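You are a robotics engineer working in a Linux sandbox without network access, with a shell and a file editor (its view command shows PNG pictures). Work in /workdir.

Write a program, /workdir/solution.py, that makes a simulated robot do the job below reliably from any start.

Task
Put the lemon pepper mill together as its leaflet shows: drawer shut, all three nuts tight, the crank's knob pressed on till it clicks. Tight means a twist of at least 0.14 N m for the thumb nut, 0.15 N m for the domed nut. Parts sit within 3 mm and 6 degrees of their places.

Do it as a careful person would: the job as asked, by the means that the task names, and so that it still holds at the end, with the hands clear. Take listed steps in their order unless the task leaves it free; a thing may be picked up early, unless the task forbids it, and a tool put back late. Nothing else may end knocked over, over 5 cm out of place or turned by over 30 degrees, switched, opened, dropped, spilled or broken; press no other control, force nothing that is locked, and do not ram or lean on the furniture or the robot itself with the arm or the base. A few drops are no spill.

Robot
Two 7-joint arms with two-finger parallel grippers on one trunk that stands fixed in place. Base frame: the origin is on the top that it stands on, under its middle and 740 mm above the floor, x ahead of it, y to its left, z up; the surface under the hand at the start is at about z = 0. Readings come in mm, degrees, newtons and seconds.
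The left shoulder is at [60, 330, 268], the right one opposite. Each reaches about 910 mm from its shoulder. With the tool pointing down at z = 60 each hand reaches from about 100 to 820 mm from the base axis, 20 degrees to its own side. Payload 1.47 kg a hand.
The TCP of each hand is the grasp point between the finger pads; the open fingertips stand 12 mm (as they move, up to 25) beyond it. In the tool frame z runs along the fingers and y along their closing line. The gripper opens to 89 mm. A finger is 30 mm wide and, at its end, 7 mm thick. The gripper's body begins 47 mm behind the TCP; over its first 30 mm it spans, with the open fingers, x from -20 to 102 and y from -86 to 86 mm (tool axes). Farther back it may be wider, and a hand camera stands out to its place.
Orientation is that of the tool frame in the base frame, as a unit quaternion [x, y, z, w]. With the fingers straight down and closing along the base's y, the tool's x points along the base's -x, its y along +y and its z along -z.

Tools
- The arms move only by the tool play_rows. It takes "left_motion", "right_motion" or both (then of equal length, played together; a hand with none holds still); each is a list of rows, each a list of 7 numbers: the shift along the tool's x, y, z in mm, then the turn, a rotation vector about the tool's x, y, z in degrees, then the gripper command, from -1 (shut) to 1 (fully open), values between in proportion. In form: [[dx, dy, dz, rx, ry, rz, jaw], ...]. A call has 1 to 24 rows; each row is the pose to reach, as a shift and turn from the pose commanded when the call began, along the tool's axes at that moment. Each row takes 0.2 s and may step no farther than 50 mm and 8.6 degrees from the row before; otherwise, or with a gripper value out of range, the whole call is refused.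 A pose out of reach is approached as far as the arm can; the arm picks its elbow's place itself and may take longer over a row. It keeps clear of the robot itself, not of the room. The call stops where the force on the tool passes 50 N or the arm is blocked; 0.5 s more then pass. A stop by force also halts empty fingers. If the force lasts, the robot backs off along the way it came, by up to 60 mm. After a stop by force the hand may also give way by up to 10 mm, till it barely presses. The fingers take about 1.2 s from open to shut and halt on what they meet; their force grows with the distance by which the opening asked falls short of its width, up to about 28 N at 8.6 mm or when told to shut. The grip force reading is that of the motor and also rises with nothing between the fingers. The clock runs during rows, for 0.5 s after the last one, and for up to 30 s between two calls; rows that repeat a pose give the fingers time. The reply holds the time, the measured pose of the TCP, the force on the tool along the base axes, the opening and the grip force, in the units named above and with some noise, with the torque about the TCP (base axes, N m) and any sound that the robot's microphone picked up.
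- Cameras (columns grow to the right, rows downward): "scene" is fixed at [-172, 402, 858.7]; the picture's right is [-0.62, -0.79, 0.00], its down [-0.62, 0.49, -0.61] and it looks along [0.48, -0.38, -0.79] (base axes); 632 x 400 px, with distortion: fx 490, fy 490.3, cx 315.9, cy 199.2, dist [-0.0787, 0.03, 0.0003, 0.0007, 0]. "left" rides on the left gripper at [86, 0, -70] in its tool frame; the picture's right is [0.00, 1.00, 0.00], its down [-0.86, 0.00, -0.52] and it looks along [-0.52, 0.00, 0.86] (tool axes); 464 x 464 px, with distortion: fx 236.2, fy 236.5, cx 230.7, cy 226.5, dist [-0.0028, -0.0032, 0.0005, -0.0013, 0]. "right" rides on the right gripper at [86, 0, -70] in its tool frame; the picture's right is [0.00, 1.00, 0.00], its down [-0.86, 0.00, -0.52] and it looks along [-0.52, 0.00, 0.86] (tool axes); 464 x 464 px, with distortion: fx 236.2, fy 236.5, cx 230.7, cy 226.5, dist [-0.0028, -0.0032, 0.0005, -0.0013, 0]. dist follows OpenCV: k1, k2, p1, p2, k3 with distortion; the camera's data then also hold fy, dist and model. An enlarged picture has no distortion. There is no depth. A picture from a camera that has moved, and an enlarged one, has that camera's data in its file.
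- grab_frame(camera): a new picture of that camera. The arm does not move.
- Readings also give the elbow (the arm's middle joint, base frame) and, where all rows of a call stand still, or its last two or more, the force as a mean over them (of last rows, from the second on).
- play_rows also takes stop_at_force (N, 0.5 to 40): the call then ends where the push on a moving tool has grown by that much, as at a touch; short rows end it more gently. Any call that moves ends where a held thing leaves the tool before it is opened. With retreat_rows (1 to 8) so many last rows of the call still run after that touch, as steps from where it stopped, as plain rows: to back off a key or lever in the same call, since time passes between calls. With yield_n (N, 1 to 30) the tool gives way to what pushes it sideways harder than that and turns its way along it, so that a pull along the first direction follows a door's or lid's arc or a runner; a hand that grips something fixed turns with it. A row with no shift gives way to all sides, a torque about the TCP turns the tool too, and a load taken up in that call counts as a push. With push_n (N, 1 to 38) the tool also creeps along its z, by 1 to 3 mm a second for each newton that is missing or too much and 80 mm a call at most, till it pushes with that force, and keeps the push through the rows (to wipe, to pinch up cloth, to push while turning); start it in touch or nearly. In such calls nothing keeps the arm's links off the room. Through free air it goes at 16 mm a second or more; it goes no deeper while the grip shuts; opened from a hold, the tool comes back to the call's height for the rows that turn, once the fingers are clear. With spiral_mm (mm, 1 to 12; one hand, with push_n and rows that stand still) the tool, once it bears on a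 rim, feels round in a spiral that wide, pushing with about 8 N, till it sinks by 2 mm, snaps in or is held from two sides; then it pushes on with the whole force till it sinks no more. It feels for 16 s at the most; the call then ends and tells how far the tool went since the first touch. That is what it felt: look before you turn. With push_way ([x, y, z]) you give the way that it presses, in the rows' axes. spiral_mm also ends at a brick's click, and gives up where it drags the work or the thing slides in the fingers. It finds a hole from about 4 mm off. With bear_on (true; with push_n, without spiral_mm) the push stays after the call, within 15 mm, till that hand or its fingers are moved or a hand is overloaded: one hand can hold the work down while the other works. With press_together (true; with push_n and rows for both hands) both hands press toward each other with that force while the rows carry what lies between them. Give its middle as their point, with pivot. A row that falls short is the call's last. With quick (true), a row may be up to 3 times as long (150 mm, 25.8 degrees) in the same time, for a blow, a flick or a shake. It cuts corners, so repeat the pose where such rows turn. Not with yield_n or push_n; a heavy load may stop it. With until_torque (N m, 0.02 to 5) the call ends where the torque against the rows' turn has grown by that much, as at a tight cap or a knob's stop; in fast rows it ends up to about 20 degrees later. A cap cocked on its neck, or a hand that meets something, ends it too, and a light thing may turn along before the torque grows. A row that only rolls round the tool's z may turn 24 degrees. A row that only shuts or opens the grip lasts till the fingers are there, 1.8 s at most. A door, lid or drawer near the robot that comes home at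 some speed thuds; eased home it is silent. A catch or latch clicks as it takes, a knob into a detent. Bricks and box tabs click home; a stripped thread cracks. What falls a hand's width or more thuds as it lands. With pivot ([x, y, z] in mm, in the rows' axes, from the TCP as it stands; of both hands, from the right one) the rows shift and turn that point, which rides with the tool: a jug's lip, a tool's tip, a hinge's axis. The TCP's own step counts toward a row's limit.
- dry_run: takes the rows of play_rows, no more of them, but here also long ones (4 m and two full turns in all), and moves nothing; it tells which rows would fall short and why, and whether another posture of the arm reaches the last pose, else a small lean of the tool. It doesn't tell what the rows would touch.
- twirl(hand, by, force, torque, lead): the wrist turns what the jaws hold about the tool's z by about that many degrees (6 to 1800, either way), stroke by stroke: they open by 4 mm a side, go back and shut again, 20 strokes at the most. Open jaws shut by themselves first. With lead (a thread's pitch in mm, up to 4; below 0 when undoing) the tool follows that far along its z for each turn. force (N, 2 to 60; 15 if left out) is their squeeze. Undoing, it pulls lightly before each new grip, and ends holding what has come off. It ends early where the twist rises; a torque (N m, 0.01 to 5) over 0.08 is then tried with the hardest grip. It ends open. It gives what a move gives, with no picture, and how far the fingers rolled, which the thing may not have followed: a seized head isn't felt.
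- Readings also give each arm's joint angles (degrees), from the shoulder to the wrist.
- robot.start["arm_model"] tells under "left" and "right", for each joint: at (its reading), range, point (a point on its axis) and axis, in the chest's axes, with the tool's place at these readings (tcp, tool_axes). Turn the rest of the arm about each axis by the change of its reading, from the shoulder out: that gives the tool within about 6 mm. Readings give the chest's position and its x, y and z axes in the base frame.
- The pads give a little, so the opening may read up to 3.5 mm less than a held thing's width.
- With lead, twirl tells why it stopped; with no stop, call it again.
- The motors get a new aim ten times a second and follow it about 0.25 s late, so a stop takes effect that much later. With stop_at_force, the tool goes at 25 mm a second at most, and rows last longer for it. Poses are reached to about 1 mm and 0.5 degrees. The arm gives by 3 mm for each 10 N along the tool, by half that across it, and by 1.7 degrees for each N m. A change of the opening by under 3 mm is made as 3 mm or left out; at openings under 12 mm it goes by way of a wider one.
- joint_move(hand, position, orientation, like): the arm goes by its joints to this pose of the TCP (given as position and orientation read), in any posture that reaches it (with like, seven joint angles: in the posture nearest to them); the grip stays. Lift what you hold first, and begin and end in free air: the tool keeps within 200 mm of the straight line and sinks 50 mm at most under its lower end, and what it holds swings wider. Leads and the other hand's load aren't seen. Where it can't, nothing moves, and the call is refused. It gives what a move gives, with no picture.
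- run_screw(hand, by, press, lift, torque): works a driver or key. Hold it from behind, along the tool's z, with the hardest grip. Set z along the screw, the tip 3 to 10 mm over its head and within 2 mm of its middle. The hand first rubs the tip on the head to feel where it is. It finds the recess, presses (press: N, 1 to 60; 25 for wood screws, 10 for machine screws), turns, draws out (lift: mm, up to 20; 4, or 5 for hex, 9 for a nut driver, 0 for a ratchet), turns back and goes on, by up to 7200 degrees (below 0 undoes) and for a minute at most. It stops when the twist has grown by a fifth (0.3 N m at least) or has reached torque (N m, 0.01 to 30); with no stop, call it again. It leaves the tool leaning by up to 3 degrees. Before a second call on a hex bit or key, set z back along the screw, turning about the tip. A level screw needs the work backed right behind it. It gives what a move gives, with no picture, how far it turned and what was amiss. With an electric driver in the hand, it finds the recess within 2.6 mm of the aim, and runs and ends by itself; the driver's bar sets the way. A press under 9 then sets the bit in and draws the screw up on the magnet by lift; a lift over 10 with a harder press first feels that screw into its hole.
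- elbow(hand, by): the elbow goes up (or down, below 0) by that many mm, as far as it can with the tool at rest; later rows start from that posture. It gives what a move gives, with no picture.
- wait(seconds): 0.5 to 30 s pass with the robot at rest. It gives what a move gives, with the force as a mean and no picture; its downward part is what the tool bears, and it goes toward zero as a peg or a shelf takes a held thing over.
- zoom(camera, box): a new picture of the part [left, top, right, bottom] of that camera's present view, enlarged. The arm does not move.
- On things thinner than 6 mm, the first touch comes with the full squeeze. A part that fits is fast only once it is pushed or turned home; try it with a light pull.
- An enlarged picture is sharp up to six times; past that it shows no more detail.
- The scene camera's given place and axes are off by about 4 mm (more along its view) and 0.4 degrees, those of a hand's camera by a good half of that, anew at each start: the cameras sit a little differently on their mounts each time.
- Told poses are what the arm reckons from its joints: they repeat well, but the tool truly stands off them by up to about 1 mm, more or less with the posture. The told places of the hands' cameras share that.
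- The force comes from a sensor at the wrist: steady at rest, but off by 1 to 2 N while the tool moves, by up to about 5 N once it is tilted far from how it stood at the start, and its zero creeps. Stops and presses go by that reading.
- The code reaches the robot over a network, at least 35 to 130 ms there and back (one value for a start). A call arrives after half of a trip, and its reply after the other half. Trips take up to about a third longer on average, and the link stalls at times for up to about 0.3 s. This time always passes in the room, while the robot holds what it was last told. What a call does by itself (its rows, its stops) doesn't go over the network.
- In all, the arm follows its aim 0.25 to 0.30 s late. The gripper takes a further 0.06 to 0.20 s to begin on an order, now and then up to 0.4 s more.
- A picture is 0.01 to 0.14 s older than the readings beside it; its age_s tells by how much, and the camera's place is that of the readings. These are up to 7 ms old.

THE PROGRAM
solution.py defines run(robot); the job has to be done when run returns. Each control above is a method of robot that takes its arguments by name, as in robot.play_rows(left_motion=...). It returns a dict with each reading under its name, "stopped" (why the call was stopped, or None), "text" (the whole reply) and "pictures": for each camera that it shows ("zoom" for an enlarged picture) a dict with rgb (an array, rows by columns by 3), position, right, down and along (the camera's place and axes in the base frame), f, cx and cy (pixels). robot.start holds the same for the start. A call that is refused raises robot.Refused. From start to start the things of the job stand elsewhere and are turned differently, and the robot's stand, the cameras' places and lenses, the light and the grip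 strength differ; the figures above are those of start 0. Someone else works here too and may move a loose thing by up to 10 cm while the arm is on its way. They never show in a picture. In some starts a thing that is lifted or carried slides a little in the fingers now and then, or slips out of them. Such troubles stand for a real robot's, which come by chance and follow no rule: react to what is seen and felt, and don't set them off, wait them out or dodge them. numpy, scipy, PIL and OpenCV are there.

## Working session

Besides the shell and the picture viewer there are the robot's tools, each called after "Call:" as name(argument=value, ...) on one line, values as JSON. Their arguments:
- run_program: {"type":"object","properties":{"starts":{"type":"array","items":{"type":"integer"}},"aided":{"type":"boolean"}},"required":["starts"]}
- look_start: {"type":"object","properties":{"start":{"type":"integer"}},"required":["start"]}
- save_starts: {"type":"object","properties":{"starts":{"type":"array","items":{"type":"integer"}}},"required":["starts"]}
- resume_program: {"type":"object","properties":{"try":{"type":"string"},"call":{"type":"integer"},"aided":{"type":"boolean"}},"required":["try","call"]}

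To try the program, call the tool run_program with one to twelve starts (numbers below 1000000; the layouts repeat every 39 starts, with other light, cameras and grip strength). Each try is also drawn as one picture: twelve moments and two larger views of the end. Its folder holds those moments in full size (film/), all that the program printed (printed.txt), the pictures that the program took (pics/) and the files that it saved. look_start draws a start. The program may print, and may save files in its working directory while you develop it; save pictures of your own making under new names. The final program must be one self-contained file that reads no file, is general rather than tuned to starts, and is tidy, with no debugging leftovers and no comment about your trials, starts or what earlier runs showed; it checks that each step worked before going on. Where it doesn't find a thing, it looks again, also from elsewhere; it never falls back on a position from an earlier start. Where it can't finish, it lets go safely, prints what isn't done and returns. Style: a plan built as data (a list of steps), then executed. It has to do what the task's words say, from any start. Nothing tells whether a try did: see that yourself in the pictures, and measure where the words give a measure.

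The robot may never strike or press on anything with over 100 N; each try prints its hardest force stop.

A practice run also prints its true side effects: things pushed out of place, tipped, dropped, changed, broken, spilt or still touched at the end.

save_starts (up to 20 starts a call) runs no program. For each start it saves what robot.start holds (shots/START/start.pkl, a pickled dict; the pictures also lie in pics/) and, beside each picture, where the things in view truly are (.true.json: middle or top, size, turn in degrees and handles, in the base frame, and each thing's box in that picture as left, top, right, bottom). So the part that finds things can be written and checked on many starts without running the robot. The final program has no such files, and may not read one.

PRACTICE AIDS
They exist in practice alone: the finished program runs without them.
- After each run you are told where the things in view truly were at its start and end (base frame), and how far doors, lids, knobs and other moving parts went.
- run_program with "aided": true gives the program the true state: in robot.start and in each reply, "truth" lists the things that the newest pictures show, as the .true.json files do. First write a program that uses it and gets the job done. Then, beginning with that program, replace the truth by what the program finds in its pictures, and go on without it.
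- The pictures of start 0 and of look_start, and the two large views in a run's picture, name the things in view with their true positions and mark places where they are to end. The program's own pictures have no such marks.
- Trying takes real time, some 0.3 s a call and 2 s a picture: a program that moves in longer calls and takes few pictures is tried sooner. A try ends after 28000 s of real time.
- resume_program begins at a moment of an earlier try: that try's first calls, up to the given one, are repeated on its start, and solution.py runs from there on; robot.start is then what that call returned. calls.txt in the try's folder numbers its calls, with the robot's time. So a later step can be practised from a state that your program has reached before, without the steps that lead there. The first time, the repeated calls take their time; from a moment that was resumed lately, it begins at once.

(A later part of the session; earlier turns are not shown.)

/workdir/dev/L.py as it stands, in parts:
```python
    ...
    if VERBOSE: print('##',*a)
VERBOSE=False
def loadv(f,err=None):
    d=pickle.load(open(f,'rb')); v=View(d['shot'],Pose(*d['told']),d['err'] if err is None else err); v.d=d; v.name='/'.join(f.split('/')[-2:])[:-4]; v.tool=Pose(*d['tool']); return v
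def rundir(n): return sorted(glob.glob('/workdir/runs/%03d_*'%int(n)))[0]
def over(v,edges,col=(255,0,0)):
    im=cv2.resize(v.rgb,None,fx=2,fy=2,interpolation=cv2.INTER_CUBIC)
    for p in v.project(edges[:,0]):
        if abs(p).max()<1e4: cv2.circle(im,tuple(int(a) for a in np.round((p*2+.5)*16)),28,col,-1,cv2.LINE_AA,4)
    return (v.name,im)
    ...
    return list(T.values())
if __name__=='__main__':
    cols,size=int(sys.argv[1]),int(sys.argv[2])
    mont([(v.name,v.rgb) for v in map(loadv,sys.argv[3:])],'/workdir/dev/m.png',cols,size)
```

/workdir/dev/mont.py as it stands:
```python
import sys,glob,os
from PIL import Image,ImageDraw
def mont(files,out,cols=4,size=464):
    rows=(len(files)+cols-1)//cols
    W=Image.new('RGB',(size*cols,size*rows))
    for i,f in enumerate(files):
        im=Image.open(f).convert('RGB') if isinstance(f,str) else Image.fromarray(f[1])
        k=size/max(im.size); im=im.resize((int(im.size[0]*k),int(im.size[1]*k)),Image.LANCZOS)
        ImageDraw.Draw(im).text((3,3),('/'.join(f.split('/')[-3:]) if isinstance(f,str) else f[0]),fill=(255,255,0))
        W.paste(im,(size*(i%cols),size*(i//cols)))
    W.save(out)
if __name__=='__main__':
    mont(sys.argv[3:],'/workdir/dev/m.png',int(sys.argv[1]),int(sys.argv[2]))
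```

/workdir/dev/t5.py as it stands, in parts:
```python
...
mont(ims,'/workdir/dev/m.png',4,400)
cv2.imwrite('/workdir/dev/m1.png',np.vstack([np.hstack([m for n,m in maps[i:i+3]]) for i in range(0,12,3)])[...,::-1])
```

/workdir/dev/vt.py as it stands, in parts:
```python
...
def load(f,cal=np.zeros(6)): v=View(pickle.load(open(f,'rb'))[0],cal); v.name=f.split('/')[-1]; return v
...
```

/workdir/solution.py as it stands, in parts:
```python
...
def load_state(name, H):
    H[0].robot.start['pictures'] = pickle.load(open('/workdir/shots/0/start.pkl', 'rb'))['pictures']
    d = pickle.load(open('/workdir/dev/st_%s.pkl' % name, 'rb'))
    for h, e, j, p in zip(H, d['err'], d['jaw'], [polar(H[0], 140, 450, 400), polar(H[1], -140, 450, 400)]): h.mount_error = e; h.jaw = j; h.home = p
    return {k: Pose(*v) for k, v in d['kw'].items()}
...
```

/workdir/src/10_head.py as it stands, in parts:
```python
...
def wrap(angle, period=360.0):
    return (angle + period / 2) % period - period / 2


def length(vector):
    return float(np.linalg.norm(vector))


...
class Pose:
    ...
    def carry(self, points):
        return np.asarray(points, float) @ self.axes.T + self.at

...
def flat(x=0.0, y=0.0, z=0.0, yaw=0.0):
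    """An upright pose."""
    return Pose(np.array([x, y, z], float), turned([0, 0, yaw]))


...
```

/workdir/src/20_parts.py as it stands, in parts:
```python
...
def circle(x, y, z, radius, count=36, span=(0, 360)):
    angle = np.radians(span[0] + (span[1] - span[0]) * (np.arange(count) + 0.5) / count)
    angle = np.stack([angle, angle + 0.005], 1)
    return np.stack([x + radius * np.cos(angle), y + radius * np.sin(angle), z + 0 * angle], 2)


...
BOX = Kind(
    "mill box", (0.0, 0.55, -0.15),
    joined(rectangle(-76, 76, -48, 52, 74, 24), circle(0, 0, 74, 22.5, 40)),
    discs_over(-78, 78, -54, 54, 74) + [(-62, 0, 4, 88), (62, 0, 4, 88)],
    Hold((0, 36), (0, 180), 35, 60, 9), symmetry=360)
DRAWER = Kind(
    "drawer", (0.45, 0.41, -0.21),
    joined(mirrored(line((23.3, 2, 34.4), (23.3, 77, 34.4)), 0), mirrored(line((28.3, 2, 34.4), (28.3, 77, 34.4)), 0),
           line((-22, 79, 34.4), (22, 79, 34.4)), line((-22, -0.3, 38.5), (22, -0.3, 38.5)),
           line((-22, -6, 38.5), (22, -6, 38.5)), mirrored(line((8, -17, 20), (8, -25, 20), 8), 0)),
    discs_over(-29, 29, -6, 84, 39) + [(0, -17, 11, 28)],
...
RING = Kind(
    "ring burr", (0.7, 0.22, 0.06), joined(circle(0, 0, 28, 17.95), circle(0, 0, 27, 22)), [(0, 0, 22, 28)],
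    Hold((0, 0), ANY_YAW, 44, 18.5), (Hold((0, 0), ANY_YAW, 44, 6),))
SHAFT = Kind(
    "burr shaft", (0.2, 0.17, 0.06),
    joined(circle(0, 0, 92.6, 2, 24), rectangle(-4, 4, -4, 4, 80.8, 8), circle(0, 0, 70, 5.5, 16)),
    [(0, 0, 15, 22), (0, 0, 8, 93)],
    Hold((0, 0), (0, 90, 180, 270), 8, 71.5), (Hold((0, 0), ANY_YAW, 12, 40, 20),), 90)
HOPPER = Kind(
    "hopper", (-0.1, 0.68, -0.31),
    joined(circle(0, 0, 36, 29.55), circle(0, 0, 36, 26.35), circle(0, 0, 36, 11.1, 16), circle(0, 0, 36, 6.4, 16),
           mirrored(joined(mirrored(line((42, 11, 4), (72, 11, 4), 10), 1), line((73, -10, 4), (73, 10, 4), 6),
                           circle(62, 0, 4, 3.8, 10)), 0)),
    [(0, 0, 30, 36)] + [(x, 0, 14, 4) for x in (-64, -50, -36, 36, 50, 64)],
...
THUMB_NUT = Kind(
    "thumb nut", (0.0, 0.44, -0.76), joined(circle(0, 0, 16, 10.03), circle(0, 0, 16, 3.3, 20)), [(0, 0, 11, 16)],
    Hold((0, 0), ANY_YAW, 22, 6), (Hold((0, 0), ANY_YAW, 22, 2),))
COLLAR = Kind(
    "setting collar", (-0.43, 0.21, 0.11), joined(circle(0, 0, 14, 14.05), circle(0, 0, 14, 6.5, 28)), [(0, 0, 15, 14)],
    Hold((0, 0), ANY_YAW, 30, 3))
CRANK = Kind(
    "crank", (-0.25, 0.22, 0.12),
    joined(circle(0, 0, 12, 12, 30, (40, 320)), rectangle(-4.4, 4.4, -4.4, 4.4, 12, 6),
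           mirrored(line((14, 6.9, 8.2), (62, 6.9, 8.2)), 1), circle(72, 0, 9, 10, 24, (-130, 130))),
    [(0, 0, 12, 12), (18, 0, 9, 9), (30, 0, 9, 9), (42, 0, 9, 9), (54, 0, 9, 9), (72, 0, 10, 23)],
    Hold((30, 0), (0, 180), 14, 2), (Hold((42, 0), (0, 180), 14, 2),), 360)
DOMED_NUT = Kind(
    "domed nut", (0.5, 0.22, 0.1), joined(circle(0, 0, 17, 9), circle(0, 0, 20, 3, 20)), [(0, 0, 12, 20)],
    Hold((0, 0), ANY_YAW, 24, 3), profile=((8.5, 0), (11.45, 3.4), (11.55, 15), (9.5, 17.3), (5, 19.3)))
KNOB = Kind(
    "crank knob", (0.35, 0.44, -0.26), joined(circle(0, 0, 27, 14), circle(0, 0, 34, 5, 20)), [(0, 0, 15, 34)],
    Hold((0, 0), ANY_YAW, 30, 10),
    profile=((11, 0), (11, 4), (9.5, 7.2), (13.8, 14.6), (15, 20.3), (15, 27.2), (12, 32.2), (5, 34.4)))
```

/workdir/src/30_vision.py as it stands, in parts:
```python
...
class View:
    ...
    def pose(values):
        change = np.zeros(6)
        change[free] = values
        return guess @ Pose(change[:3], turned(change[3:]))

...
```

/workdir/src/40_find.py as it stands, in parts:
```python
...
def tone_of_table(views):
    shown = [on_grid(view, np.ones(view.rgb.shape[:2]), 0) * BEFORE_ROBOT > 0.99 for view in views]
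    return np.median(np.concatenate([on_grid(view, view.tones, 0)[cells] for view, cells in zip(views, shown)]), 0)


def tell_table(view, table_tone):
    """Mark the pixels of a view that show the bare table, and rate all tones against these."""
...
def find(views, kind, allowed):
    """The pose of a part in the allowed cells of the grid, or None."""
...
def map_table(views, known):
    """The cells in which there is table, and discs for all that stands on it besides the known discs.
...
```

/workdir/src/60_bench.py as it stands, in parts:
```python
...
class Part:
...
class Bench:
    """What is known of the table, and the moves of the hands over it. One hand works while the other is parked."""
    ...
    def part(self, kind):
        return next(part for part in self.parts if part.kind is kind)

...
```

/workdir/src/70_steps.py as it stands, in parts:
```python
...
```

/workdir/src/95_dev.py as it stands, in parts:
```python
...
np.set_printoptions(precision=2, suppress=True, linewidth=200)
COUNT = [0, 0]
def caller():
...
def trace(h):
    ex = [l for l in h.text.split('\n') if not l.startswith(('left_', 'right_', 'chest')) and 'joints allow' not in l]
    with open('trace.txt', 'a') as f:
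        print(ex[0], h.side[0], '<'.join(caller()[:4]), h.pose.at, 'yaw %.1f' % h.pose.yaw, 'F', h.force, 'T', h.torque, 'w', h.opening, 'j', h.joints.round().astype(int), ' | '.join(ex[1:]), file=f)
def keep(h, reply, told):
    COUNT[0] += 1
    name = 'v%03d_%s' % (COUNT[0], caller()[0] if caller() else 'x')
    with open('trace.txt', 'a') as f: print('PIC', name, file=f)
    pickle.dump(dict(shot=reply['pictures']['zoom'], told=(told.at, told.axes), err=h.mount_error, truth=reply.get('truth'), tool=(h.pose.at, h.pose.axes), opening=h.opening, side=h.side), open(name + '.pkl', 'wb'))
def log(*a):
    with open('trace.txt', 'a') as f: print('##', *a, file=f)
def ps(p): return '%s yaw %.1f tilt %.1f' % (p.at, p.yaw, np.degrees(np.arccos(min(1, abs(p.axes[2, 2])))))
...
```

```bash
        if not -6 < hand.opening - grasp.hold.width < 2 or hand.opening < 1:
            part.missed = True
            raise Trouble(f"the fingers did not close on the {part.kind.name} as they should")
        self.measure(part, 2.5)
        hand.load, hand.hold, hand.held = part, grasp.hold, hand.pose.inverse() @ part.pose
        hand.move(hand.aim @ flat(z=-15), stride=10)
        return True

    def check_load(self):
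        """Make sure that the part in the hand is still as it was taken."""
        hand, part = self.hand, self.hand.load
        pose = self.sight(part, 2.5)
        if pose is None or length(pose.at - (hand.pose @ hand.held).at) > 1.2:
            raise Trouble(f"the {part.kind.name} has slipped in the fingers")
        hand.held = hand.pose.inverse() @ pose

    def let_go(self):
        hand, part, hold = self.hand, self.hand.load, self.hand.hold
        hand.open_to(hold.width + min(hold.spare, 12))
        hand.load = None
        hand.move(hand.pose @ flat(z=hold.tips - part.kind.height - 16), stride=10)

    def put_down(self, pose):
        """Set the part in the hand on the table. Returns False if the arm cannot bring it there."""
        hand, part = self.hand, self.hand.load
        tool = pose @ hand.held.inverse()
        if not self.travel(tool.raised(20), tool):
            return False
        if not hand.feel(tool.raised(4), 4, 3) and not hand.feel(tool.raised(-5), 4, 1):
            raise Trouble(f"there is no table under the {part.kind.name}")
        part.pose = pose
        self.let_go()
        self.measure(part)
        return True

    def free_places(self, part, useful):
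        """Poses on the table to which the hand can bring the part that it holds, the best first."""
        hand, discs, here = self.hand, self.obstacles(part), self.hand.pose @ self.hand.held
        taken = cells_near(discs, 0) | cells_near(np.insert(self.kept_free, 2, 8, axis=1), 0) | ~self.on_table
        room = cv2.distanceTransform((~taken).astype(np.uint8), cv2.DIST_L2, 3) * CELL
        spots = GRID[50:200:5, 50:-50:5].reshape(-1, 2)
        places = []
        for turn in range(0, 360, 30):
            points = spots[:, None] + flat(yaw=here.yaw + turn).carry(part.kind.contour())[:, :2]
            free = room[tuple(np.round((points - GRID[0, 0]) / CELL).astype(int).T)].min(0)
            cost = 900 / np.clip(free, 1, 70) + np.linalg.norm(spots - here.at[:2], axis=1) / 40 + abs(wrap(turn)) / 60
            places += [(c, *spot, here.yaw + turn) for c, spot in zip(cost[free > 12], spots[free > 12])]
        fingers = gripper_points(hand.hold.width + hand.hold.spare)
        for _, x, y, yaw in sorted(places):
            pose = flat(x, y, 0, yaw)
            tool = pose @ hand.held.inverse()
            if hand.strain_at(tool) < 1.5 and gap(tool.carry(fingers), discs) > 8 and useful(pose):
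                yield pose

    def put_aside(self, useful=lambda pose: True):
        part = self.hand.load
        if not any(self.put_down(pose) for pose, _ in zip(self.free_places(part, useful), range(20))):
            raise Trouble(f"there is no free place for the {part.kind.name}")

    def any_grasp(self, kind):
        return list(product(self.hands, grasps_of(kind)))

    def take_anyhow(self, part, offers):
        """Pick a part up; if others are in the way, put those aside first."""
        if self.take(part, offers):
            return
        others = [other for other in self.loose_parts() if other is not part]
        for other in sorted(others, key=lambda other: length(other.pose.at - part.pose.at))[:3]:
            if self.ways_to_take(part.pose, offers, self.obstacles(part, other)) and self.take(other, self.any_grasp(other.kind)):
                self.put_aside(lambda pose: length(pose.at - part.pose.at) > 150)
                if self.take(part, offers):
                    return
        raise Trouble(f"no hand can get at the {part.kind.name}")

    def recover(self):
        """After some trouble: free the hands, and find again what was missed."""
        hand, part = self.hand, self.hand.load
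        hand.rest()
        hand.aim = hand.pose
        if part and hand.opening > max(1, hand.hold.width - 7):
            self.put_aside()
        else:
            if part:
                part.pose, part.missed, hand.load = flat(*hand.pose.at[:2]), True, None
            hand.open_to(hand.opening + 10)
            hand.move(hand.aim @ flat(z=-30), stride=10)
        if any(part.missed and part.fitted for part in self.parts):
            self.box.missed = True
        for part in self.parts:
            if part.missed and not part.fitted:
                self.find_again(part)
            part.missed = False
E
cat > src/70_steps.py <<'E'


# ---------------------------------------------------------------- getting ready

def look_round(bench, step):
    """Find every part and map what else stands on the table."""
    if bench.hand is None:
        bench.clear_the_view()
    for part in bench.parts:
        part.pose = None
    seen_by = bench.survey()
    views = sum(seen_by.values(), [])
    if not bench.find(views, bench.box):
        raise Trouble("the mill box is nowhere to be seen")
    bench.on_table, bench.clutter = map_table(views, np.concatenate([bench.robot_discs, bench.box.discs]))
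    for hand in bench.hands[::-1]:
        bench.calibrate(hand)
        for view in seen_by[hand]:
            view.correct(hand.mount_error)
    missing = [part.kind.name for part in bench.loose_parts() if not bench.find(views, part)]
    if missing:
        raise Trouble("not seen: " + ", ".join(missing))
    bench.on_table, bench.clutter = map_table(views, np.concatenate([bench.robot_discs] + [p.discs for p in bench.parts]))


DRAWER_SHUT = flat(0, -48, 8)
DRAWER_OUT = 86.0                  # from here on the drawer is over the ledge before the box's mouth
STROKE = 65.0                      # a nut is turned this far to either side


def pushing_pose(out, yaw):
    """The pose of the shut fingers on the drawer's knob, in the box's frame."""
    return pointing_down(0, -90 - out, 38, yaw)


@cache
def work_space(yaw):
    """Tool poses for the work on the mill, and the points that the hand sweeps then, in the box's frame."""
    at_drawer = DRAWER_SHUT @ flat(0, -DRAWER_OUT - 10)
    tools = [(at_drawer @ pointing_down(*DRAWER.hold.at, 30, yaw), 70), (pointing_down(0, -68, 38, yaw), 70),
             (pushing_pose(50, yaw), 0)]
    points = [tool.carry(gripper_points(opening))[::3] for tool, opening in tools]
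    points += [BOX.contour(), at_drawer.carry(DRAWER.contour())]
    points += [circle(x, 0, z, radius, 24)[:, 0] for x in (-62, 72) for z, radius in ((90, 32), (130, 66), (160, 110))]
    return [tool for tool, _ in tools], np.concatenate(points)


def site_cost(bench, site, yaw):
    """What it costs to build the mill at a site, and the parts that are in the way there."""
    tools, space = work_space(yaw)
    tools, space, studs = [site @ tool for tool in tools], site.carry(space), site.carry([[-62, 0, 0], [72, 0, 0]])
    workers = [hand for hand in bench.hands if all(hand.strain_at(tool) < 1.5 for tool in tools)
               and all(245 < length((stud - hand.shoulder)[:2]) < 640 for stud in studs)
               and 330 < length((site.at - bench.other(hand).shoulder)[:2]) < 870]
    if (not workers or not bench.stands_on_table(site.carry(BOX.contour(5)))
            or gap(space, bench.robot_discs) < 20 or gap(space, bench.clutter) < 10):
        return np.inf, []
    in_way = [part for part in bench.loose_parts()
              if gap(site.carry(BOX.contour(20)) if part.kind is DRAWER else space, part.discs) < 6]
    mill = np.concatenate([BOX.discs_at(site), [(*site.at[:2], 30, 160)]])
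    for part in bench.loose_parts():
        if part not in in_way and gap(part.pose.carry(part.kind.contour()), mill, 80) < 80:
            discs = np.concatenate([mill, bench.robot_discs, bench.clutter])
            if not any(bench.ways_to_take(part.pose, [offer], discs) for offer in bench.any_grasp(part.kind)):
                in_way.append(part)
    return 3.0 * len(in_way), in_way


def choose_site(bench):
    """The pose for the box that needs the least moving, the tool's yaw at the drawer, and the parts in the way."""
    box = bench.box.pose
    sites = [(0.0, box)] + sorted(
        ((4 + np.hypot(x, y) / 100 + abs(turn) / 180, flat(box.at[0] + x, box.at[1] + y, 0, box.yaw + turn))
         for x, y, turn in product(range(-120, 121, 30), range(-180, 181, 30), range(-180, 180, 15))),
        key=lambda site: site[0])
    grasps = [(hand, grasp) for _, hand, _, grasp in
              bench.ways_to_take(box, bench.any_grasp(BOX), np.concatenate([bench.robot_discs, bench.clutter]))]
    stuck = [part for part in bench.loose_parts() if not any(
        bench.ways_to_take(part.pose, [offer], bench.obstacles(part)) for offer in bench.any_grasp(part.kind))]
    best = (np.inf,)
    for (effort, site), yaw in product(sites, DRAWER.hold.yaws):
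        if effort >= best[0]:
            break
        offers = [(hand, grasp) for hand, grasp in grasps if hand.strain_at(site @ grasp.tool) < 1.6]
        if offers or site is box:
            cost, in_way = site_cost(bench, site, yaw)
            if effort + cost < best[0] and not set(in_way) & set(stuck):
                best = (effort + cost, site, yaw, in_way, offers)
    if len(best) == 1:
        raise Trouble("there is no room to build the mill")
    return best[1:]


def make_room(bench, step):
    """Clear the space before the box's mouth, and move or turn the box if that is needed."""
    site, yaw, in_way, offers = choose_site(bench)
    log('site', ps(site), 'from', ps(bench.box.pose), yaw, [p.kind.name for p in in_way])  # DEV
    stays = site is bench.box.pose
    space = work_space(yaw)[1]
    bench.kept_free = np.concatenate([site.carry(space[space[:, 2] < 110]), site.carry(np.array(BOX.discs)[:, :3])])
    for part in in_way:
        bench.take_anyhow(part, bench.any_grasp(part.kind))
        bench.put_aside()
    if not stays:
        bench.take_anyhow(bench.box, offers)
        if not bench.put_down(site):
            raise Trouble("the box cannot be brought to its place")


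# ---------------------------------------------------------------- fitting the parts

def seats_for(bench, hand, part, held, seat, rise):
    """The choices for bringing a held part to a seat, in any turn in which it fits there."""
    hold, discs = part.kind.hold, bench.obstacles(part)
    for turn in range(0, 360, int(part.kind.symmetry) or 15):
        tool = seat @ flat(yaw=turn) @ held.inverse()
        if hand.reaches(tool, tool.raised(rise)):
            room = gap(tool.raised(4).carry(gripper_points(hold.width + 12)), discs)
            if room > 4:
                yield hand.strain_at(tool) + 30 / room, hand, [tool.raised(rise), tool], turn


def bring(bench, part, base, seat, rise):
    """Fetch a part and hold it over its seat on a base part. Returns the seat, turned as the part is to go on."""
    offers = [(hand, grasp) for hand, grasp in product(bench.hands, grasps_of(part.kind, True)) if hand.mount_error.any()
              and any(seats_for(bench, hand, part, grasp.tool.inverse(), base.pose @ seat, rise))]
    if not offers:
        raise Trouble(f"no hand can bring the {part.kind.name} to its place")
    if not bench.take(part, offers):
        bench.take_anyhow(part, bench.any_grasp(part.kind))
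        discs = bench.obstacles(part)
        bench.put_aside(lambda pose: any(choice[0] < 5 for choice in bench.ways_to_take(pose, offers, discs)))
        if not bench.take(part, offers):
            raise Trouble(f"the {part.kind.name} cannot be taken in a way that fits")
    choice = bench.go_to_best(seats_for(bench, bench.hand, part, bench.hand.held, base.pose @ seat, rise))
    if choice is None:
        raise Trouble(f"the arm cannot bring the {part.kind.name} to its place")
    bench.measure(base, 3.0)
    bench.check_load()
    return seat @ flat(yaw=choice[3])


def slide_in(bench, step):
    """Lay the drawer on the ledge before the box's mouth and slide it in as far as the fingers can go."""
    part = bench.parts[step.part]
    bring(bench, part, bench.box, DRAWER_SHUT @ flat(0, -DRAWER_OUT - 10), 110)
    hand, shut = bench.hand, bench.box.pose @ DRAWER_SHUT

    def tool(out, z):
        return shut @ flat(0, -out, z) @ hand.held.inverse()

    if hand.feel(tool(DRAWER_OUT + 10, 2.5)):
        raise Trouble("something is in the way before the box")
    hand.settle(tool(DRAWER_OUT, 2.5))
    landed = hand.feel(tool(DRAWER_OUT, -4), 3, 0.4)
    z = (shut.inverse() @ hand.pose @ hand.held).at[2] + 0.9
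    if landed:
        hand.settle(tool(DRAWER_OUT, z))
    if not landed or hand.feel(tool(DRAWER_OUT - 8, z), 3, 0.5) or hand.feel(tool(39, z - 0.3), 4, 2):
        hand.move(tool(DRAWER_OUT + 10, z), stride=4)
        raise Trouble("the drawer does not go into the box's mouth")
    part.pose, part.fitted = shut @ flat(0, -39), True
    bench.let_go()


def push_shut(bench, step):
    """Push the drawer home with the shut fingers."""
    part, box, discs = bench.parts[step.part], bench.box, bench.obstacles()
    choices = [(hand.strain_at(tool), hand, [tool.raised(50), tool], yaw)
               for hand, yaw in product(bench.hands, DRAWER.hold.yaws) for tool in [box.pose @ pushing_pose(50, yaw)]
               if hand.reaches(tool, box.pose @ pushing_pose(0, yaw)) and gap(tool.carry(gripper_points(0)), discs) > 4]
    choice = bench.go_to_best(choices)
    if choice is None:
        raise Trouble("no hand can get before the drawer")
    hand, yaw = bench.hand, choice[3]
    hand.open_to(0)
    if hand.feel(box.pose @ pushing_pose(50, yaw)):
        raise Trouble("something is in the way before the drawer")
    met = hand.feel(box.pose @ pushing_pose(4, yaw), 4, 2) or hand.feel(box.pose @ pushing_pose(-5, yaw), 3, 0.5)
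    end = hand.pose
    hand.move(hand.aim.shifted(box.pose.axes @ [0, -10, 0]), stride=5)
    bench.look_down_on(box.pose.carry([0, -30, 74]), 170)
    bench.measure(box)
    out = pushing_pose(0, yaw).at[1] - box.pose.inverse().carry(end.at)[1]
    log('drawer out', out, met)  # DEV
    if not met or abs(out + 2) > 2.5:
        raise Trouble("the drawer is not shut")
    part.pose = box.pose @ DRAWER_SHUT


def set_on(bench, step):
    """Lower a part onto its seat, feeling round for the hole if it is caught on the way."""
    part, base = bench.parts[step.part], bench.parts[step.base]
    seat = bring(bench, part, base, step.seat, step.mouth + 45)
    hand, seat = bench.hand, base.pose @ seat
    seat = flat(*seat.carry([0, 0, step.mouth]) - step.mouth * UP, seat.yaw)
    tool = seat @ hand.held.inverse()

    def height():
        return (hand.pose @ hand.held).at[2] - seat.at[2]

    hand.move(tool.raised(step.mouth + 10))
    hand.settle(tool.raised(step.mouth + 2.5))
    met = hand.feel(tool.raised(step.mouth - 4), 3.5, 0.7)
    for _ in range(3):
        met = met or hand.feel(hand.aim.at_height(tool.at[2] - 5), 3.5, 1.5 if step.mouth > 15 else 0.7)
        log('height', height(), met)  # DEV
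        if not met or height() < 1.5:
            break
        hand.play([hand.aim] * 3, push_n=3, spiral_mm=3)
        met = height() < 1.5
    if not met or not -5 < height() < 1.5:
        hand.move(hand.aim.at_height(tool.at[2] + step.mouth + 15), stride=4)
        raise Trouble(f"the {part.kind.name} does not go onto its seat")
    part.pose, part.fitted = flat(*(hand.pose @ hand.held).at[:2], seat.at[2], seat.yaw), True
    bench.let_go()
    if part.kind is CRANK:
        measure_crank(bench)
    elif bench.measure(part, 3.0) > 3:
        raise Trouble(f"the {part.kind.name} does not sit in its place")


def measure_crank(bench, anywhere=False):
    """Measure which way the crank on the shaft points and how far it droops, from two pictures."""
    crank, views, edges = bench.part(CRANK), [], []
    for along in (0, 100):
        bench.look_down_on(crank.pose.carry([along, 0, 0]), 180)
        edges.append(bench.edges_in_sight(crank))
        views.append(bench.hand.look_at(crank.pose.carry(circle(0, 0, 10, 85) if anywhere and not along else CRANK.edges)))
        if not along:
            level = flat(*crank.pose.at, crank.pose.yaw)
            fits = [fit_pose(views, edges, level @ flat(yaw=turn) @ pitched(3), (1, 1, 0, 0, 2, 6), 6.0)
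                    for turn in (range(0, 360, 8) if anywhere else [0])]
            crank.pose = max(fits, key=lambda fitted: fitted[1])[0]
    pose, quality = fit_pose(views, edges, crank.pose, (1, 1, 0.5, 0, 4, 3), 3.0)
    note_fit(views[1], crank, edges[1], pose, quality)  # DEV
    if quality < 0.45:
        bench.box.missed = True
        raise Trouble("the crank is not seen on the shaft")
    crank.pose = pose


# ---------------------------------------------------------------- turning the nuts

def reach_round(bench, nut, hands):
    """Bring open fingers round a nut, with room for strokes to both sides. Returns the middle pose of a stroke."""
    hold, discs = nut.kind.hold, bench.obstacles(nut)
    choices = []
    for hand, yaw in product(hands, ANY_YAW):
        middle = pointing_down(*nut.pose.at + (hold.tips + fingertip(hold.width)) * UP, bench.box.pose.yaw + yaw)
        sweep = [middle @ flat(yaw=turn) for turn in np.linspace(-STROKE, STROKE, 9)]
        if hand.mount_error.any() and hand.reaches(*sweep) and abs(hand.roll_at(middle)) < MOST_ROLL - STROKE:
            room = min(gap(pose.raised(8).carry(gripper_points(hold.width + 8)), discs) for pose in sweep)
            if room > 0:
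                choices.append((hand.strain_at(middle) + 20 / (room + 1), hand, [middle.raised(32), sweep[0], middle, sweep[-1]]))
    choice = bench.go_to_best(choices)
    if choice is None:
        raise Trouble(f"no hand can turn the {nut.kind.name}")
    hand, middle = bench.hand, choice[2][2]
    hand.open_to(hold.width + 8)
    bench.measure(nut, 3.0)
    middle = pointing_down(*nut.pose.at[:2], middle.at[2], middle.yaw)
    hand.move(middle.raised(20))
    if hand.feel(middle.raised(1.5)):
        raise Trouble(f"the fingers met something on their way to the {nut.kind.name}")
    hand.settle(middle)
    return middle


def stroke(hand, nut, start, end, **options):
    """Grip a nut in one pose and turn it to another. Returns whether it held against the turn."""
    hand.move(start, turn=23)
    hand.open_to(0)
    if abs(hand.opening - nut.kind.hold.width + 2) > 4:
        raise Trouble(f"the fingers did not close on the {nut.kind.name} as they should")
    free = hand.follow([end], **options)
    if not free and "torque" not in hand.stopped:
        raise Trouble(f"turning the {nut.kind.name} was stopped: {hand.stopped}")
    hand.open_to(nut.kind.hold.width + 8)
    return not free


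def tighten(bench, step):
    """Run a nut down in quick strokes till it is snug, then turn it slowly till it holds the torque."""
    nut, seat = bench.parts[step.part], bench.parts[step.base].pose @ step.seat
    middle = reach_round(bench, nut, [hand for hand in bench.hands if hand is not bench.helper])
    hand, snug = bench.hand, False
    for _ in range(36):
        half = 30 if snug else STROKE
        sink = min(2 * half / 360 * THREAD_PITCH, nut.pose.at[2] - seat.at[2])
        options = dict(turn=2.51, until_torque=step.torque) if snug else dict(turn=13, until_torque=0.07)
        held = stroke(hand, nut, middle @ flat(yaw=-half), middle @ flat(0, 0, sink, half), **options)
        if held and snug:
            break
        snug, middle, nut.pose = snug or held, middle.raised(-sink), nut.pose.raised(-sink)
    else:
        raise Trouble(f"the {nut.kind.name} does not come tight")
    hand.move(hand.aim.raised(32), stride=10)
    nut.pose = nut.pose.at_height(seat.at[2])
    if bench.measure(nut, 3.0) > 2:
        raise Trouble(f"the {nut.kind.name} is not down on its seat")


THREAD_PITCH = 1.0


def hold_crank(bench, step):
    """Put the shut fingers of one hand in the crank's way, so that the shaft cannot turn with its nut."""
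    axis, discs = bench.part(SHAFT).pose.at_height(128).at, bench.obstacles()
    choices = []
    for hand, aside, lean in product(bench.hands, range(-75, 76, 15), (60, 50)):
        toward, turner = bearing(axis - hand.shoulder) + aside, bench.other(hand)
        tool = pointing_down(*axis - 58 * heading(toward), toward, lean) @ flat(z=-fingertip(0))
        outside = tool.shifted(-50 * heading(toward))
        distance = length((axis - turner.shoulder)[:2])
        if hand.reaches(tool, outside) and turner.mount_error.any() and 245 < distance < 660:
            room = min(gap(pose.carry(gripper_points(0)), discs) for pose in (tool, outside))
            if room > 8:
                cost = hand.strain_at(tool) + 30 / room + abs(abs(aside) - 45) / 30 + abs(distance - 400) / 50
                choices.append((cost, hand, [outside, tool]))
    choice = bench.go_to_best(choices)
    if choice is None:
        raise Trouble("no hand can get beside the crank")
    bench.hand.open_to(0)
    if bench.hand.feel(choice[2][1]):
        raise Trouble("the fingers met something on their way to the crank")
    bench.helper = bench.hand


def free_crank(bench, step):
    """Take the hand that held the crank away."""
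    if bench.helper:
        bench.use(bench.helper)
        bench.hand.move(bench.hand.pose @ flat(z=-50), stride=5)
        bench.helper = None


def turn_crank(bench, step):
    """Turn the shaft by its nut, the way that tightens, till the crank stands as the leaflet shows it."""
    nut, crank = bench.parts[step.part], bench.part(CRANK)
    hands = [hand for hand in bench.hands if hand.mount_error.any()]
    bench.use(min(hands, key=lambda hand: abs(length((nut.pose.at - hand.shoulder)[:2]) - 420) - 120 * (hand is bench.hand)))
    for _ in range(4):
        measure_crank(bench, anywhere=True)
        left = (crank.pose.yaw - bench.box.pose.yaw + 20) % 360 - 20
        if abs(left) < 1.5:
            return
        middle = reach_round(bench, nut, [bench.hand])
        count = int(np.ceil(abs(left) / 2 / STROKE))
        for _ in range(count):
            stroke(bench.hand, nut, middle @ flat(yaw=-left / count / 2), middle @ flat(yaw=left / count / 2), turn=8, until_torque=0.15)
        bench.hand.move(bench.hand.aim.raised(32), stride=10)
        crank.pose = flat(*crank.pose.at, bench.box.pose.yaw)
    raise Trouble("the crank does not come round")


# ---------------------------------------------------------------- the knob

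def press_on(bench, step):
    """Press on the knob with the shut fingers till it clicks."""
    knob, discs = bench.parts[step.part], bench.obstacles(bench.parts[step.part])
    tools = [pointing_down(*knob.pose.carry([0, 0, KNOB.height + fingertip(0)]), bench.box.pose.yaw + yaw) for yaw in (0, 180)]
    choice = bench.go_to_best([(hand.strain_at(tool), hand, [tool.raised(15), tool]) for hand, tool in product(bench.hands, tools)
                               if hand.reaches(tool) and gap(tool.carry(gripper_points(0)), discs) > 8])
    if choice is None:
        raise Trouble("no hand can get over the knob")
    hand, above = bench.hand, choice[2][0]
    hand.open_to(0)
    clicked = False
    if hand.feel(above.raised(-25), 3, 1):
        for force in (10, 18, 22, 26, 30):
            hand.play([hand.aim] * 7, push_n=force)
            clicked = "snap" in hand.text or "click" in hand.text
            if clicked:
                break
    hand.move(above, stride=4)
    if not clicked:
        raise Trouble("the knob has not clicked")


def level_crank(bench, step):
    """Lift the crank by its knob till it is level; that also shows that the knob is fast."""
    knob, crank, hold = bench.parts[step.part], bench.part(CRANK), KNOB.hold
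    for _ in range(3):
        measure_crank(bench)
        knob.pose = crank.pose @ step.seat
        lift = step.seat.at[0] * np.sin(np.radians(crank.pose.dip))
        if abs(crank.pose.dip) < 1.5:
            return
        upright = flat(*knob.pose.carry([0, 0, 22]) - 22 * UP, knob.pose.yaw)
        choice = bench.go_to_best(bench.ways_to_take(upright, [(bench.hand, grasp) for grasp in grasps_of(KNOB, True)[::12]],
                                                     bench.obstacles(knob, crank)))
        if choice is None:
            raise Trouble("no hand can get at the knob")
        hand, (above, tool) = bench.hand, choice[2]
        hand.open_to(hold.width + hold.spare)
        if hand.feel(tool):
            raise Trouble("the fingers met something on their way to the knob")
        hand.open_to(0)
        level = bench.box.pose @ flat(0, 0, 126) @ step.seat @ upright.inverse() @ tool
        hand.feel(level.raised(1), 6, 0.7)
        hand.open_to(hold.width + hold.spare)
        hand.move(above.raised(lift), stride=10)
    if abs(crank.pose.dip) > 5:
        raise Trouble("the crank droops")
E
cat > src/80_plan.py <<'E'


# ---------------------------------------------------------------- the plan

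@dataclass(frozen=True)
class Step:
    what: str
    action: object
    part: int = None
    base: int = 0
    seat: Pose = None              # where the part comes to rest, in the frame of the base
    mouth: float = 0.0             # how far above its seat the part first meets the base
    torque: float = 0.0


KINDS_IN_ORDER = [BOX, HOPPER, DRAWER, CRANK, RING, THUMB_NUT, THUMB_NUT, KNOB, DOMED_NUT, COLLAR, SHAFT]

PLAN = [
    Step("find the parts", look_round),
    Step("make room round the box", make_room),
    Step("slide the drawer in", slide_in, 2),
    Step("push the drawer shut", push_shut, 2),
    Step("set the ring burr in", set_on, 4, 0, flat(0, 0, 56), 18),
    Step("set the burr shaft in", set_on, 10, 0, flat(0, 0, 56), 28),
    Step("set the hopper on", set_on, 1, 0, flat(0, 0, 74), 75),
    Step("set the first thumb nut on", set_on, 5, 0, flat(62, 0, 84), 4),
    Step("tighten the first thumb nut", tighten, 5, 0, flat(62, 0, 78), torque=0.2),
    Step("set the second thumb nut on", set_on, 6, 0, flat(-62, 0, 84), 4),
    Step("tighten the second thumb nut", tighten, 6, 0, flat(-62, 0, 78), torque=0.2),
    Step("set the collar on", set_on, 9, 10, flat(0, 0, 54), 39),
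    Step("set the crank on", set_on, 3, 10, flat(0, 0, 70), 23),
    Step("set the domed nut on", set_on, 8, 10, flat(0, 0, 87.5), 5),
    Step("hold the crank", hold_crank),
    Step("tighten the domed nut", tighten, 8, 10, flat(0, 0, 81.7), torque=0.21),
    Step("free the crank", free_crank),
    Step("turn the crank along the box", turn_crank, 8),
    Step("set the knob on", set_on, 7, 3, flat(72, 0, 9), 14),
    Step("press the knob on", press_on, 7),
    Step("level the crank", level_crank, 7, 3, flat(72, 0, 9)),
]
ATTEMPTS = 5


def carry_out(bench, step):
    """Try a step, several times if need be. Returns whether it worked."""
    for attempt in range(ATTEMPTS):
        try:
            if attempt:
                bench.recover()
            step.action(bench, step)
            return True
        except (Trouble, bench.robot.Refused) as trouble:
            print(f"Trying to {step.what}: {trouble}.")
            log('TROUBLE', step.what, trouble)  # DEV
    return False


def run(robot):
    bench = Bench(robot, [Part(kind) for kind in KINDS_IN_ORDER]) if not resumed(robot) else None  # DEV
    bench, first = dev_start(robot, bench)  # DEV
    for number, step in enumerate(PLAN):
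        if number < first: continue  # DEV
        dev_step(bench, number, step)  # DEV
        if not carry_out(bench, step):
            print("Not done: " + "; ".join(left.what for left in PLAN[number:]) + ".")
            break
    dev_end(bench)  # DEV
E
cat runs/030_start62/calls.txt | head -5
```

```text
1 0.8 s play_rows
2 1.9 s play_rows
3 2.9 s play_rows
4 4.5 s play_rows
5 5.3 s play_rows
```

```bash
cd /workdir && mkdir -p old && mv src/x_*.py old/ && cp src/96_truth.py old/ && cat > src/96_truth.py <<'E'


KINDS = {'mill box': BOX, 'mill drawer': DRAWER, 'ring burr': RING, 'burr shaft': SHAFT, 'copper hopper': HOPPER, 'setting collar': COLLAR, 'crank': CRANK, 'thumb nut': THUMB_NUT, 'domed nut': DOMED_NUT, 'crank knob': KNOB}
def true_pose(t):
    p = flat(t['centre'][0], t['centre'][1], t['foot_top_z'][0], t['yaw'])
    if t['name'] == 'mill drawer': p = p @ flat(0, -29)
    if t['name'] == 'crank': p = p @ flat(-35, 0)
    return p
def note_fit(view, part, edges, pose, quality):
    T = [t for t in (LAST[0] or []) if KINDS.get(t['name']) is part.kind]; s = ''
    if T:
        t = min(T, key=lambda t: length(true_pose(t).at - pose.at)); p = true_pose(t)
        s = 'TRUE-est %s dyaw %.1f tilt %s' % (p.at - pose.at, wrap(p.yaw - pose.yaw, part.kind.symmetry) if part.kind.symmetry else 0, t['tilt'])
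    log('fit', part.kind.name, ps(pose), 'q %.2f n %d' % (quality, len(edges)), 'moved', pose.at - part.pose.at, '%.1f' % wrap(pose.yaw - part.pose.yaw), s)
    pickle.dump(pose.carry(edges), open('e%03d.pkl' % COUNT[0], 'wb'))
def resumed(robot): return robot.start['t'] > 0
def pp(p): return None if p is None else (p.at, p.axes)
def up(p): return None if p is None else Pose(*p)
def dev_step(bench, number, step):
    import time
    bench.hands[0].rest()
    t = bench.hands[0].text.split('\n')[0]
    log('STEP', number, step.what, t, 'cpu %.0f' % time.process_time())
    H = bench.hands
    pickle.dump(dict(number=number, parts=[(pp(p.pose), p.fitted) for p in bench.parts], hands=[(h.mount_error, h.table_tone, h.jaw, h.model, h.lens) for h in H],
                     hand=H.index(bench.hand) if bench.hand else None, helper=H.index(bench.helper) if bench.helper else None,
                     rest={k: getattr(bench, k) for k in ('clutter', 'on_table', 'kept_free', 'surveys')}), open('state%02d.pkl' % number, 'wb'))
def restore(robot, d):
    robot.start['arm_model'] = {s: h[3] for s, h in zip(SURVEY, d['hands'])}; robot.start['pictures'] = {s: h[4] for s, h in zip(SURVEY, d['hands'])}
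    bench = Bench(robot, [Part(k, up(p), f) for k, (p, f) in zip(KINDS_IN_ORDER, d['parts'])])
    for h, v in zip(bench.hands, d['hands']): h.mount_error, h.table_tone, h.jaw = v[:3]
    bench.hand = None if d['hand'] is None else bench.hands[d['hand']]; bench.helper = None if d['helper'] is None else bench.hands[d['helper']]
    for k, v in d['rest'].items(): setattr(bench, k, v)
    return bench
def dev_start(robot, bench):
    if bench: return bench, 0
    d = pickle.load(open('/workdir/dev/resume.pkl', 'rb'))
    return restore(robot, d), d['number']
def dev_end(bench):
    pass
E
python3 - <<'E'
p='/workdir/src/95_dev.py'; s=open(p).read()
s=s.replace("    COUNT[0] += 1\n","    COUNT[0] += 1; LAST[0] = reply.get('truth')\n").replace("COUNT = [0, 0]","COUNT = [0, 0]; LAST = [None]")
open(p,'w').write(s)
p='/workdir/dev/L.py'; s=open(p).read()
s=s.replace("VERBOSE=False\n","VERBOSE=False\ndef trace(h): pass\n")
s=s.replace("mont([(v.name,v.rgb) for v in map(loadv,sys.argv[3:])],'/workdir/dev/m.png',cols,size)","""ims=[]
    for f in sys.argv[3:]:
        v=loadv(f); e=re.sub(r'v(\\d+)_\\w+.pkl',r'e\\1.pkl',f)
        ims.append(over(v,pickle.load(open(e,'rb'))) if os.path.exists(e) else (v.name,v.rgb))
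    mont(ims,'/workdir/dev/m.png',cols,size)""")
open(p,'w').write(s)
E
cat > dev/t7.py <<'E'
from L import *
import time
class R: pass
def draw(b,extra=()):
    S=1.6; im=np.zeros((int(800/S),int(1400/S),3),np.uint8)
    def P(p): return (int((900-p[1])/S),int((740-p[0])/S))
    for x,y in GRID[::3,::3][b.on_table[::3,::3]]: cv2.circle(im,P((x,y)),4,(0,50,0),-1)
    for x,y,r,t in np.concatenate([b.clutter,b.robot_discs]): cv2.circle(im,P((x,y)),int(r/S),(int(min(255,80+t*.6)),60,60),-1)
    for p in b.parts:
        for x,y,r,t in p.discs: cv2.circle(im,P((x,y)),int(r/S),(200,200,100),-1)
    for p in extra: cv2.circle(im,P(p),1,(80,200,255) if p[2]<40 else (60,90,200),-1)
    return im
if __name__=='__main__':
  ims=[]
  for d in sorted(glob.glob('/workdir/runs/030*')):
    V=[loadv(f) for f in sorted(glob.glob(d+'/v*.pkl'))[:14]]
    for side in ('left','right'):
        W=[v for v in V if v.d['side']==side]; t=tone_of_table(W)
        for v in W: tell_table(v,t)
    r=R(); r.start=pickle.load(open('/workdir/shots/0/start.pkl','rb')); b=Bench(r,[Part(k) for k in KINDS_IN_ORDER]); b.hand=b.hands[0]
    for p in b.parts: assert b.find(V,p)
    b.on_table,b.clutter=map_table(V,np.concatenate([b.robot_discs]+[p.discs for p in b.parts]))
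    t0=time.time(); site,yaw,way,offers=choose_site(b)
    print(d[-2:],ps(b.box.pose),'->',ps(site),yaw,[p.kind.name for p in way],len(b.clutter),'%.1fs'%(time.time()-t0))
    ims.append(cv2.resize(draw(b,site.carry(work_space(yaw)[1])),None,fx=.7,fy=.7,interpolation=cv2.INTER_AREA))
  cv2.imwrite('/workdir/dev/m1.png',np.vstack([np.hstack(ims[i:i+3]) for i in range(0,12,3)])[...,::-1])
E
cd dev && python3 t7.py
```

```text
42 [247.17 510.03   0.  ] yaw 70.5 tilt 0.0 -> [277.17 510.03   0.  ] yaw 160.5 tilt 0.0 90 [] 4472 0.2s
45 [392.73 176.13   0.  ] yaw 93.2 tilt 0.0 -> [392.73 146.13   0.  ] yaw 153.2 tilt 0.0 90 [] 3150 1.6s
46 [255.75 496.91   0.  ] yaw 106.2 tilt 0.0 -> [285.75 496.91   0.  ] yaw 106.2 tilt 0.0 90 ['hopper'] 4543 50.2s
47 [349.38  57.73   0.  ] yaw 107.1 tilt 0.0 -> [349.38  57.73   0.  ] yaw 152.1 tilt 0.0 90 [] 3064 0.3s
48 [327.22 102.56   0.  ] yaw 104.9 tilt 0.0 -> [327.22 102.56   0.  ] yaw 149.9 tilt 0.0 90 [] 3356 0.2s
51 [348.18  -5.65   0.  ] yaw -171.0 tilt 0.0 -> [348.18  -5.65   0.  ] yaw -171.0 tilt 0.0 90 ['burr shaft'] 3170 0.1s
58 [ 337.75 -168.84    0.  ] yaw 23.5 tilt 0.0 -> [ 337.75 -168.84    0.  ] yaw 23.5 tilt 0.0 90 [] 3119 0.3s
62 [340.64 -38.48   0.  ] yaw -118.2 tilt 0.0 -> [340.64 -38.48   0.  ] yaw -118.2 tilt 0.0 90 [] 3242 0.3s
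63 [349.38 386.67   0.  ] yaw -72.5 tilt 0.0 -> [349.38 446.67   0.  ] yaw -117.5 tilt 0.0 270 ['burr shaft'] 3723 22.2s
66 [200.45  80.76   0.  ] yaw 104.3 tilt 0.0 -> [200.45 110.76   0.  ] yaw 29.3 tilt 0.0 90 [] 2882 5.1s
75 [358.85 103.28   0.  ] yaw -84.3 tilt 0.0 -> [358.85 103.28   0.  ] yaw -84.3 tilt 0.0 90 ['hopper'] 2689 0.1s
77 [345.03 401.93   0.  ] yaw -90.0 tilt 0.0 -> [375.03 401.93   0.  ] yaw -135.0 tilt 0.0 90 [] 4046 0.1s
```

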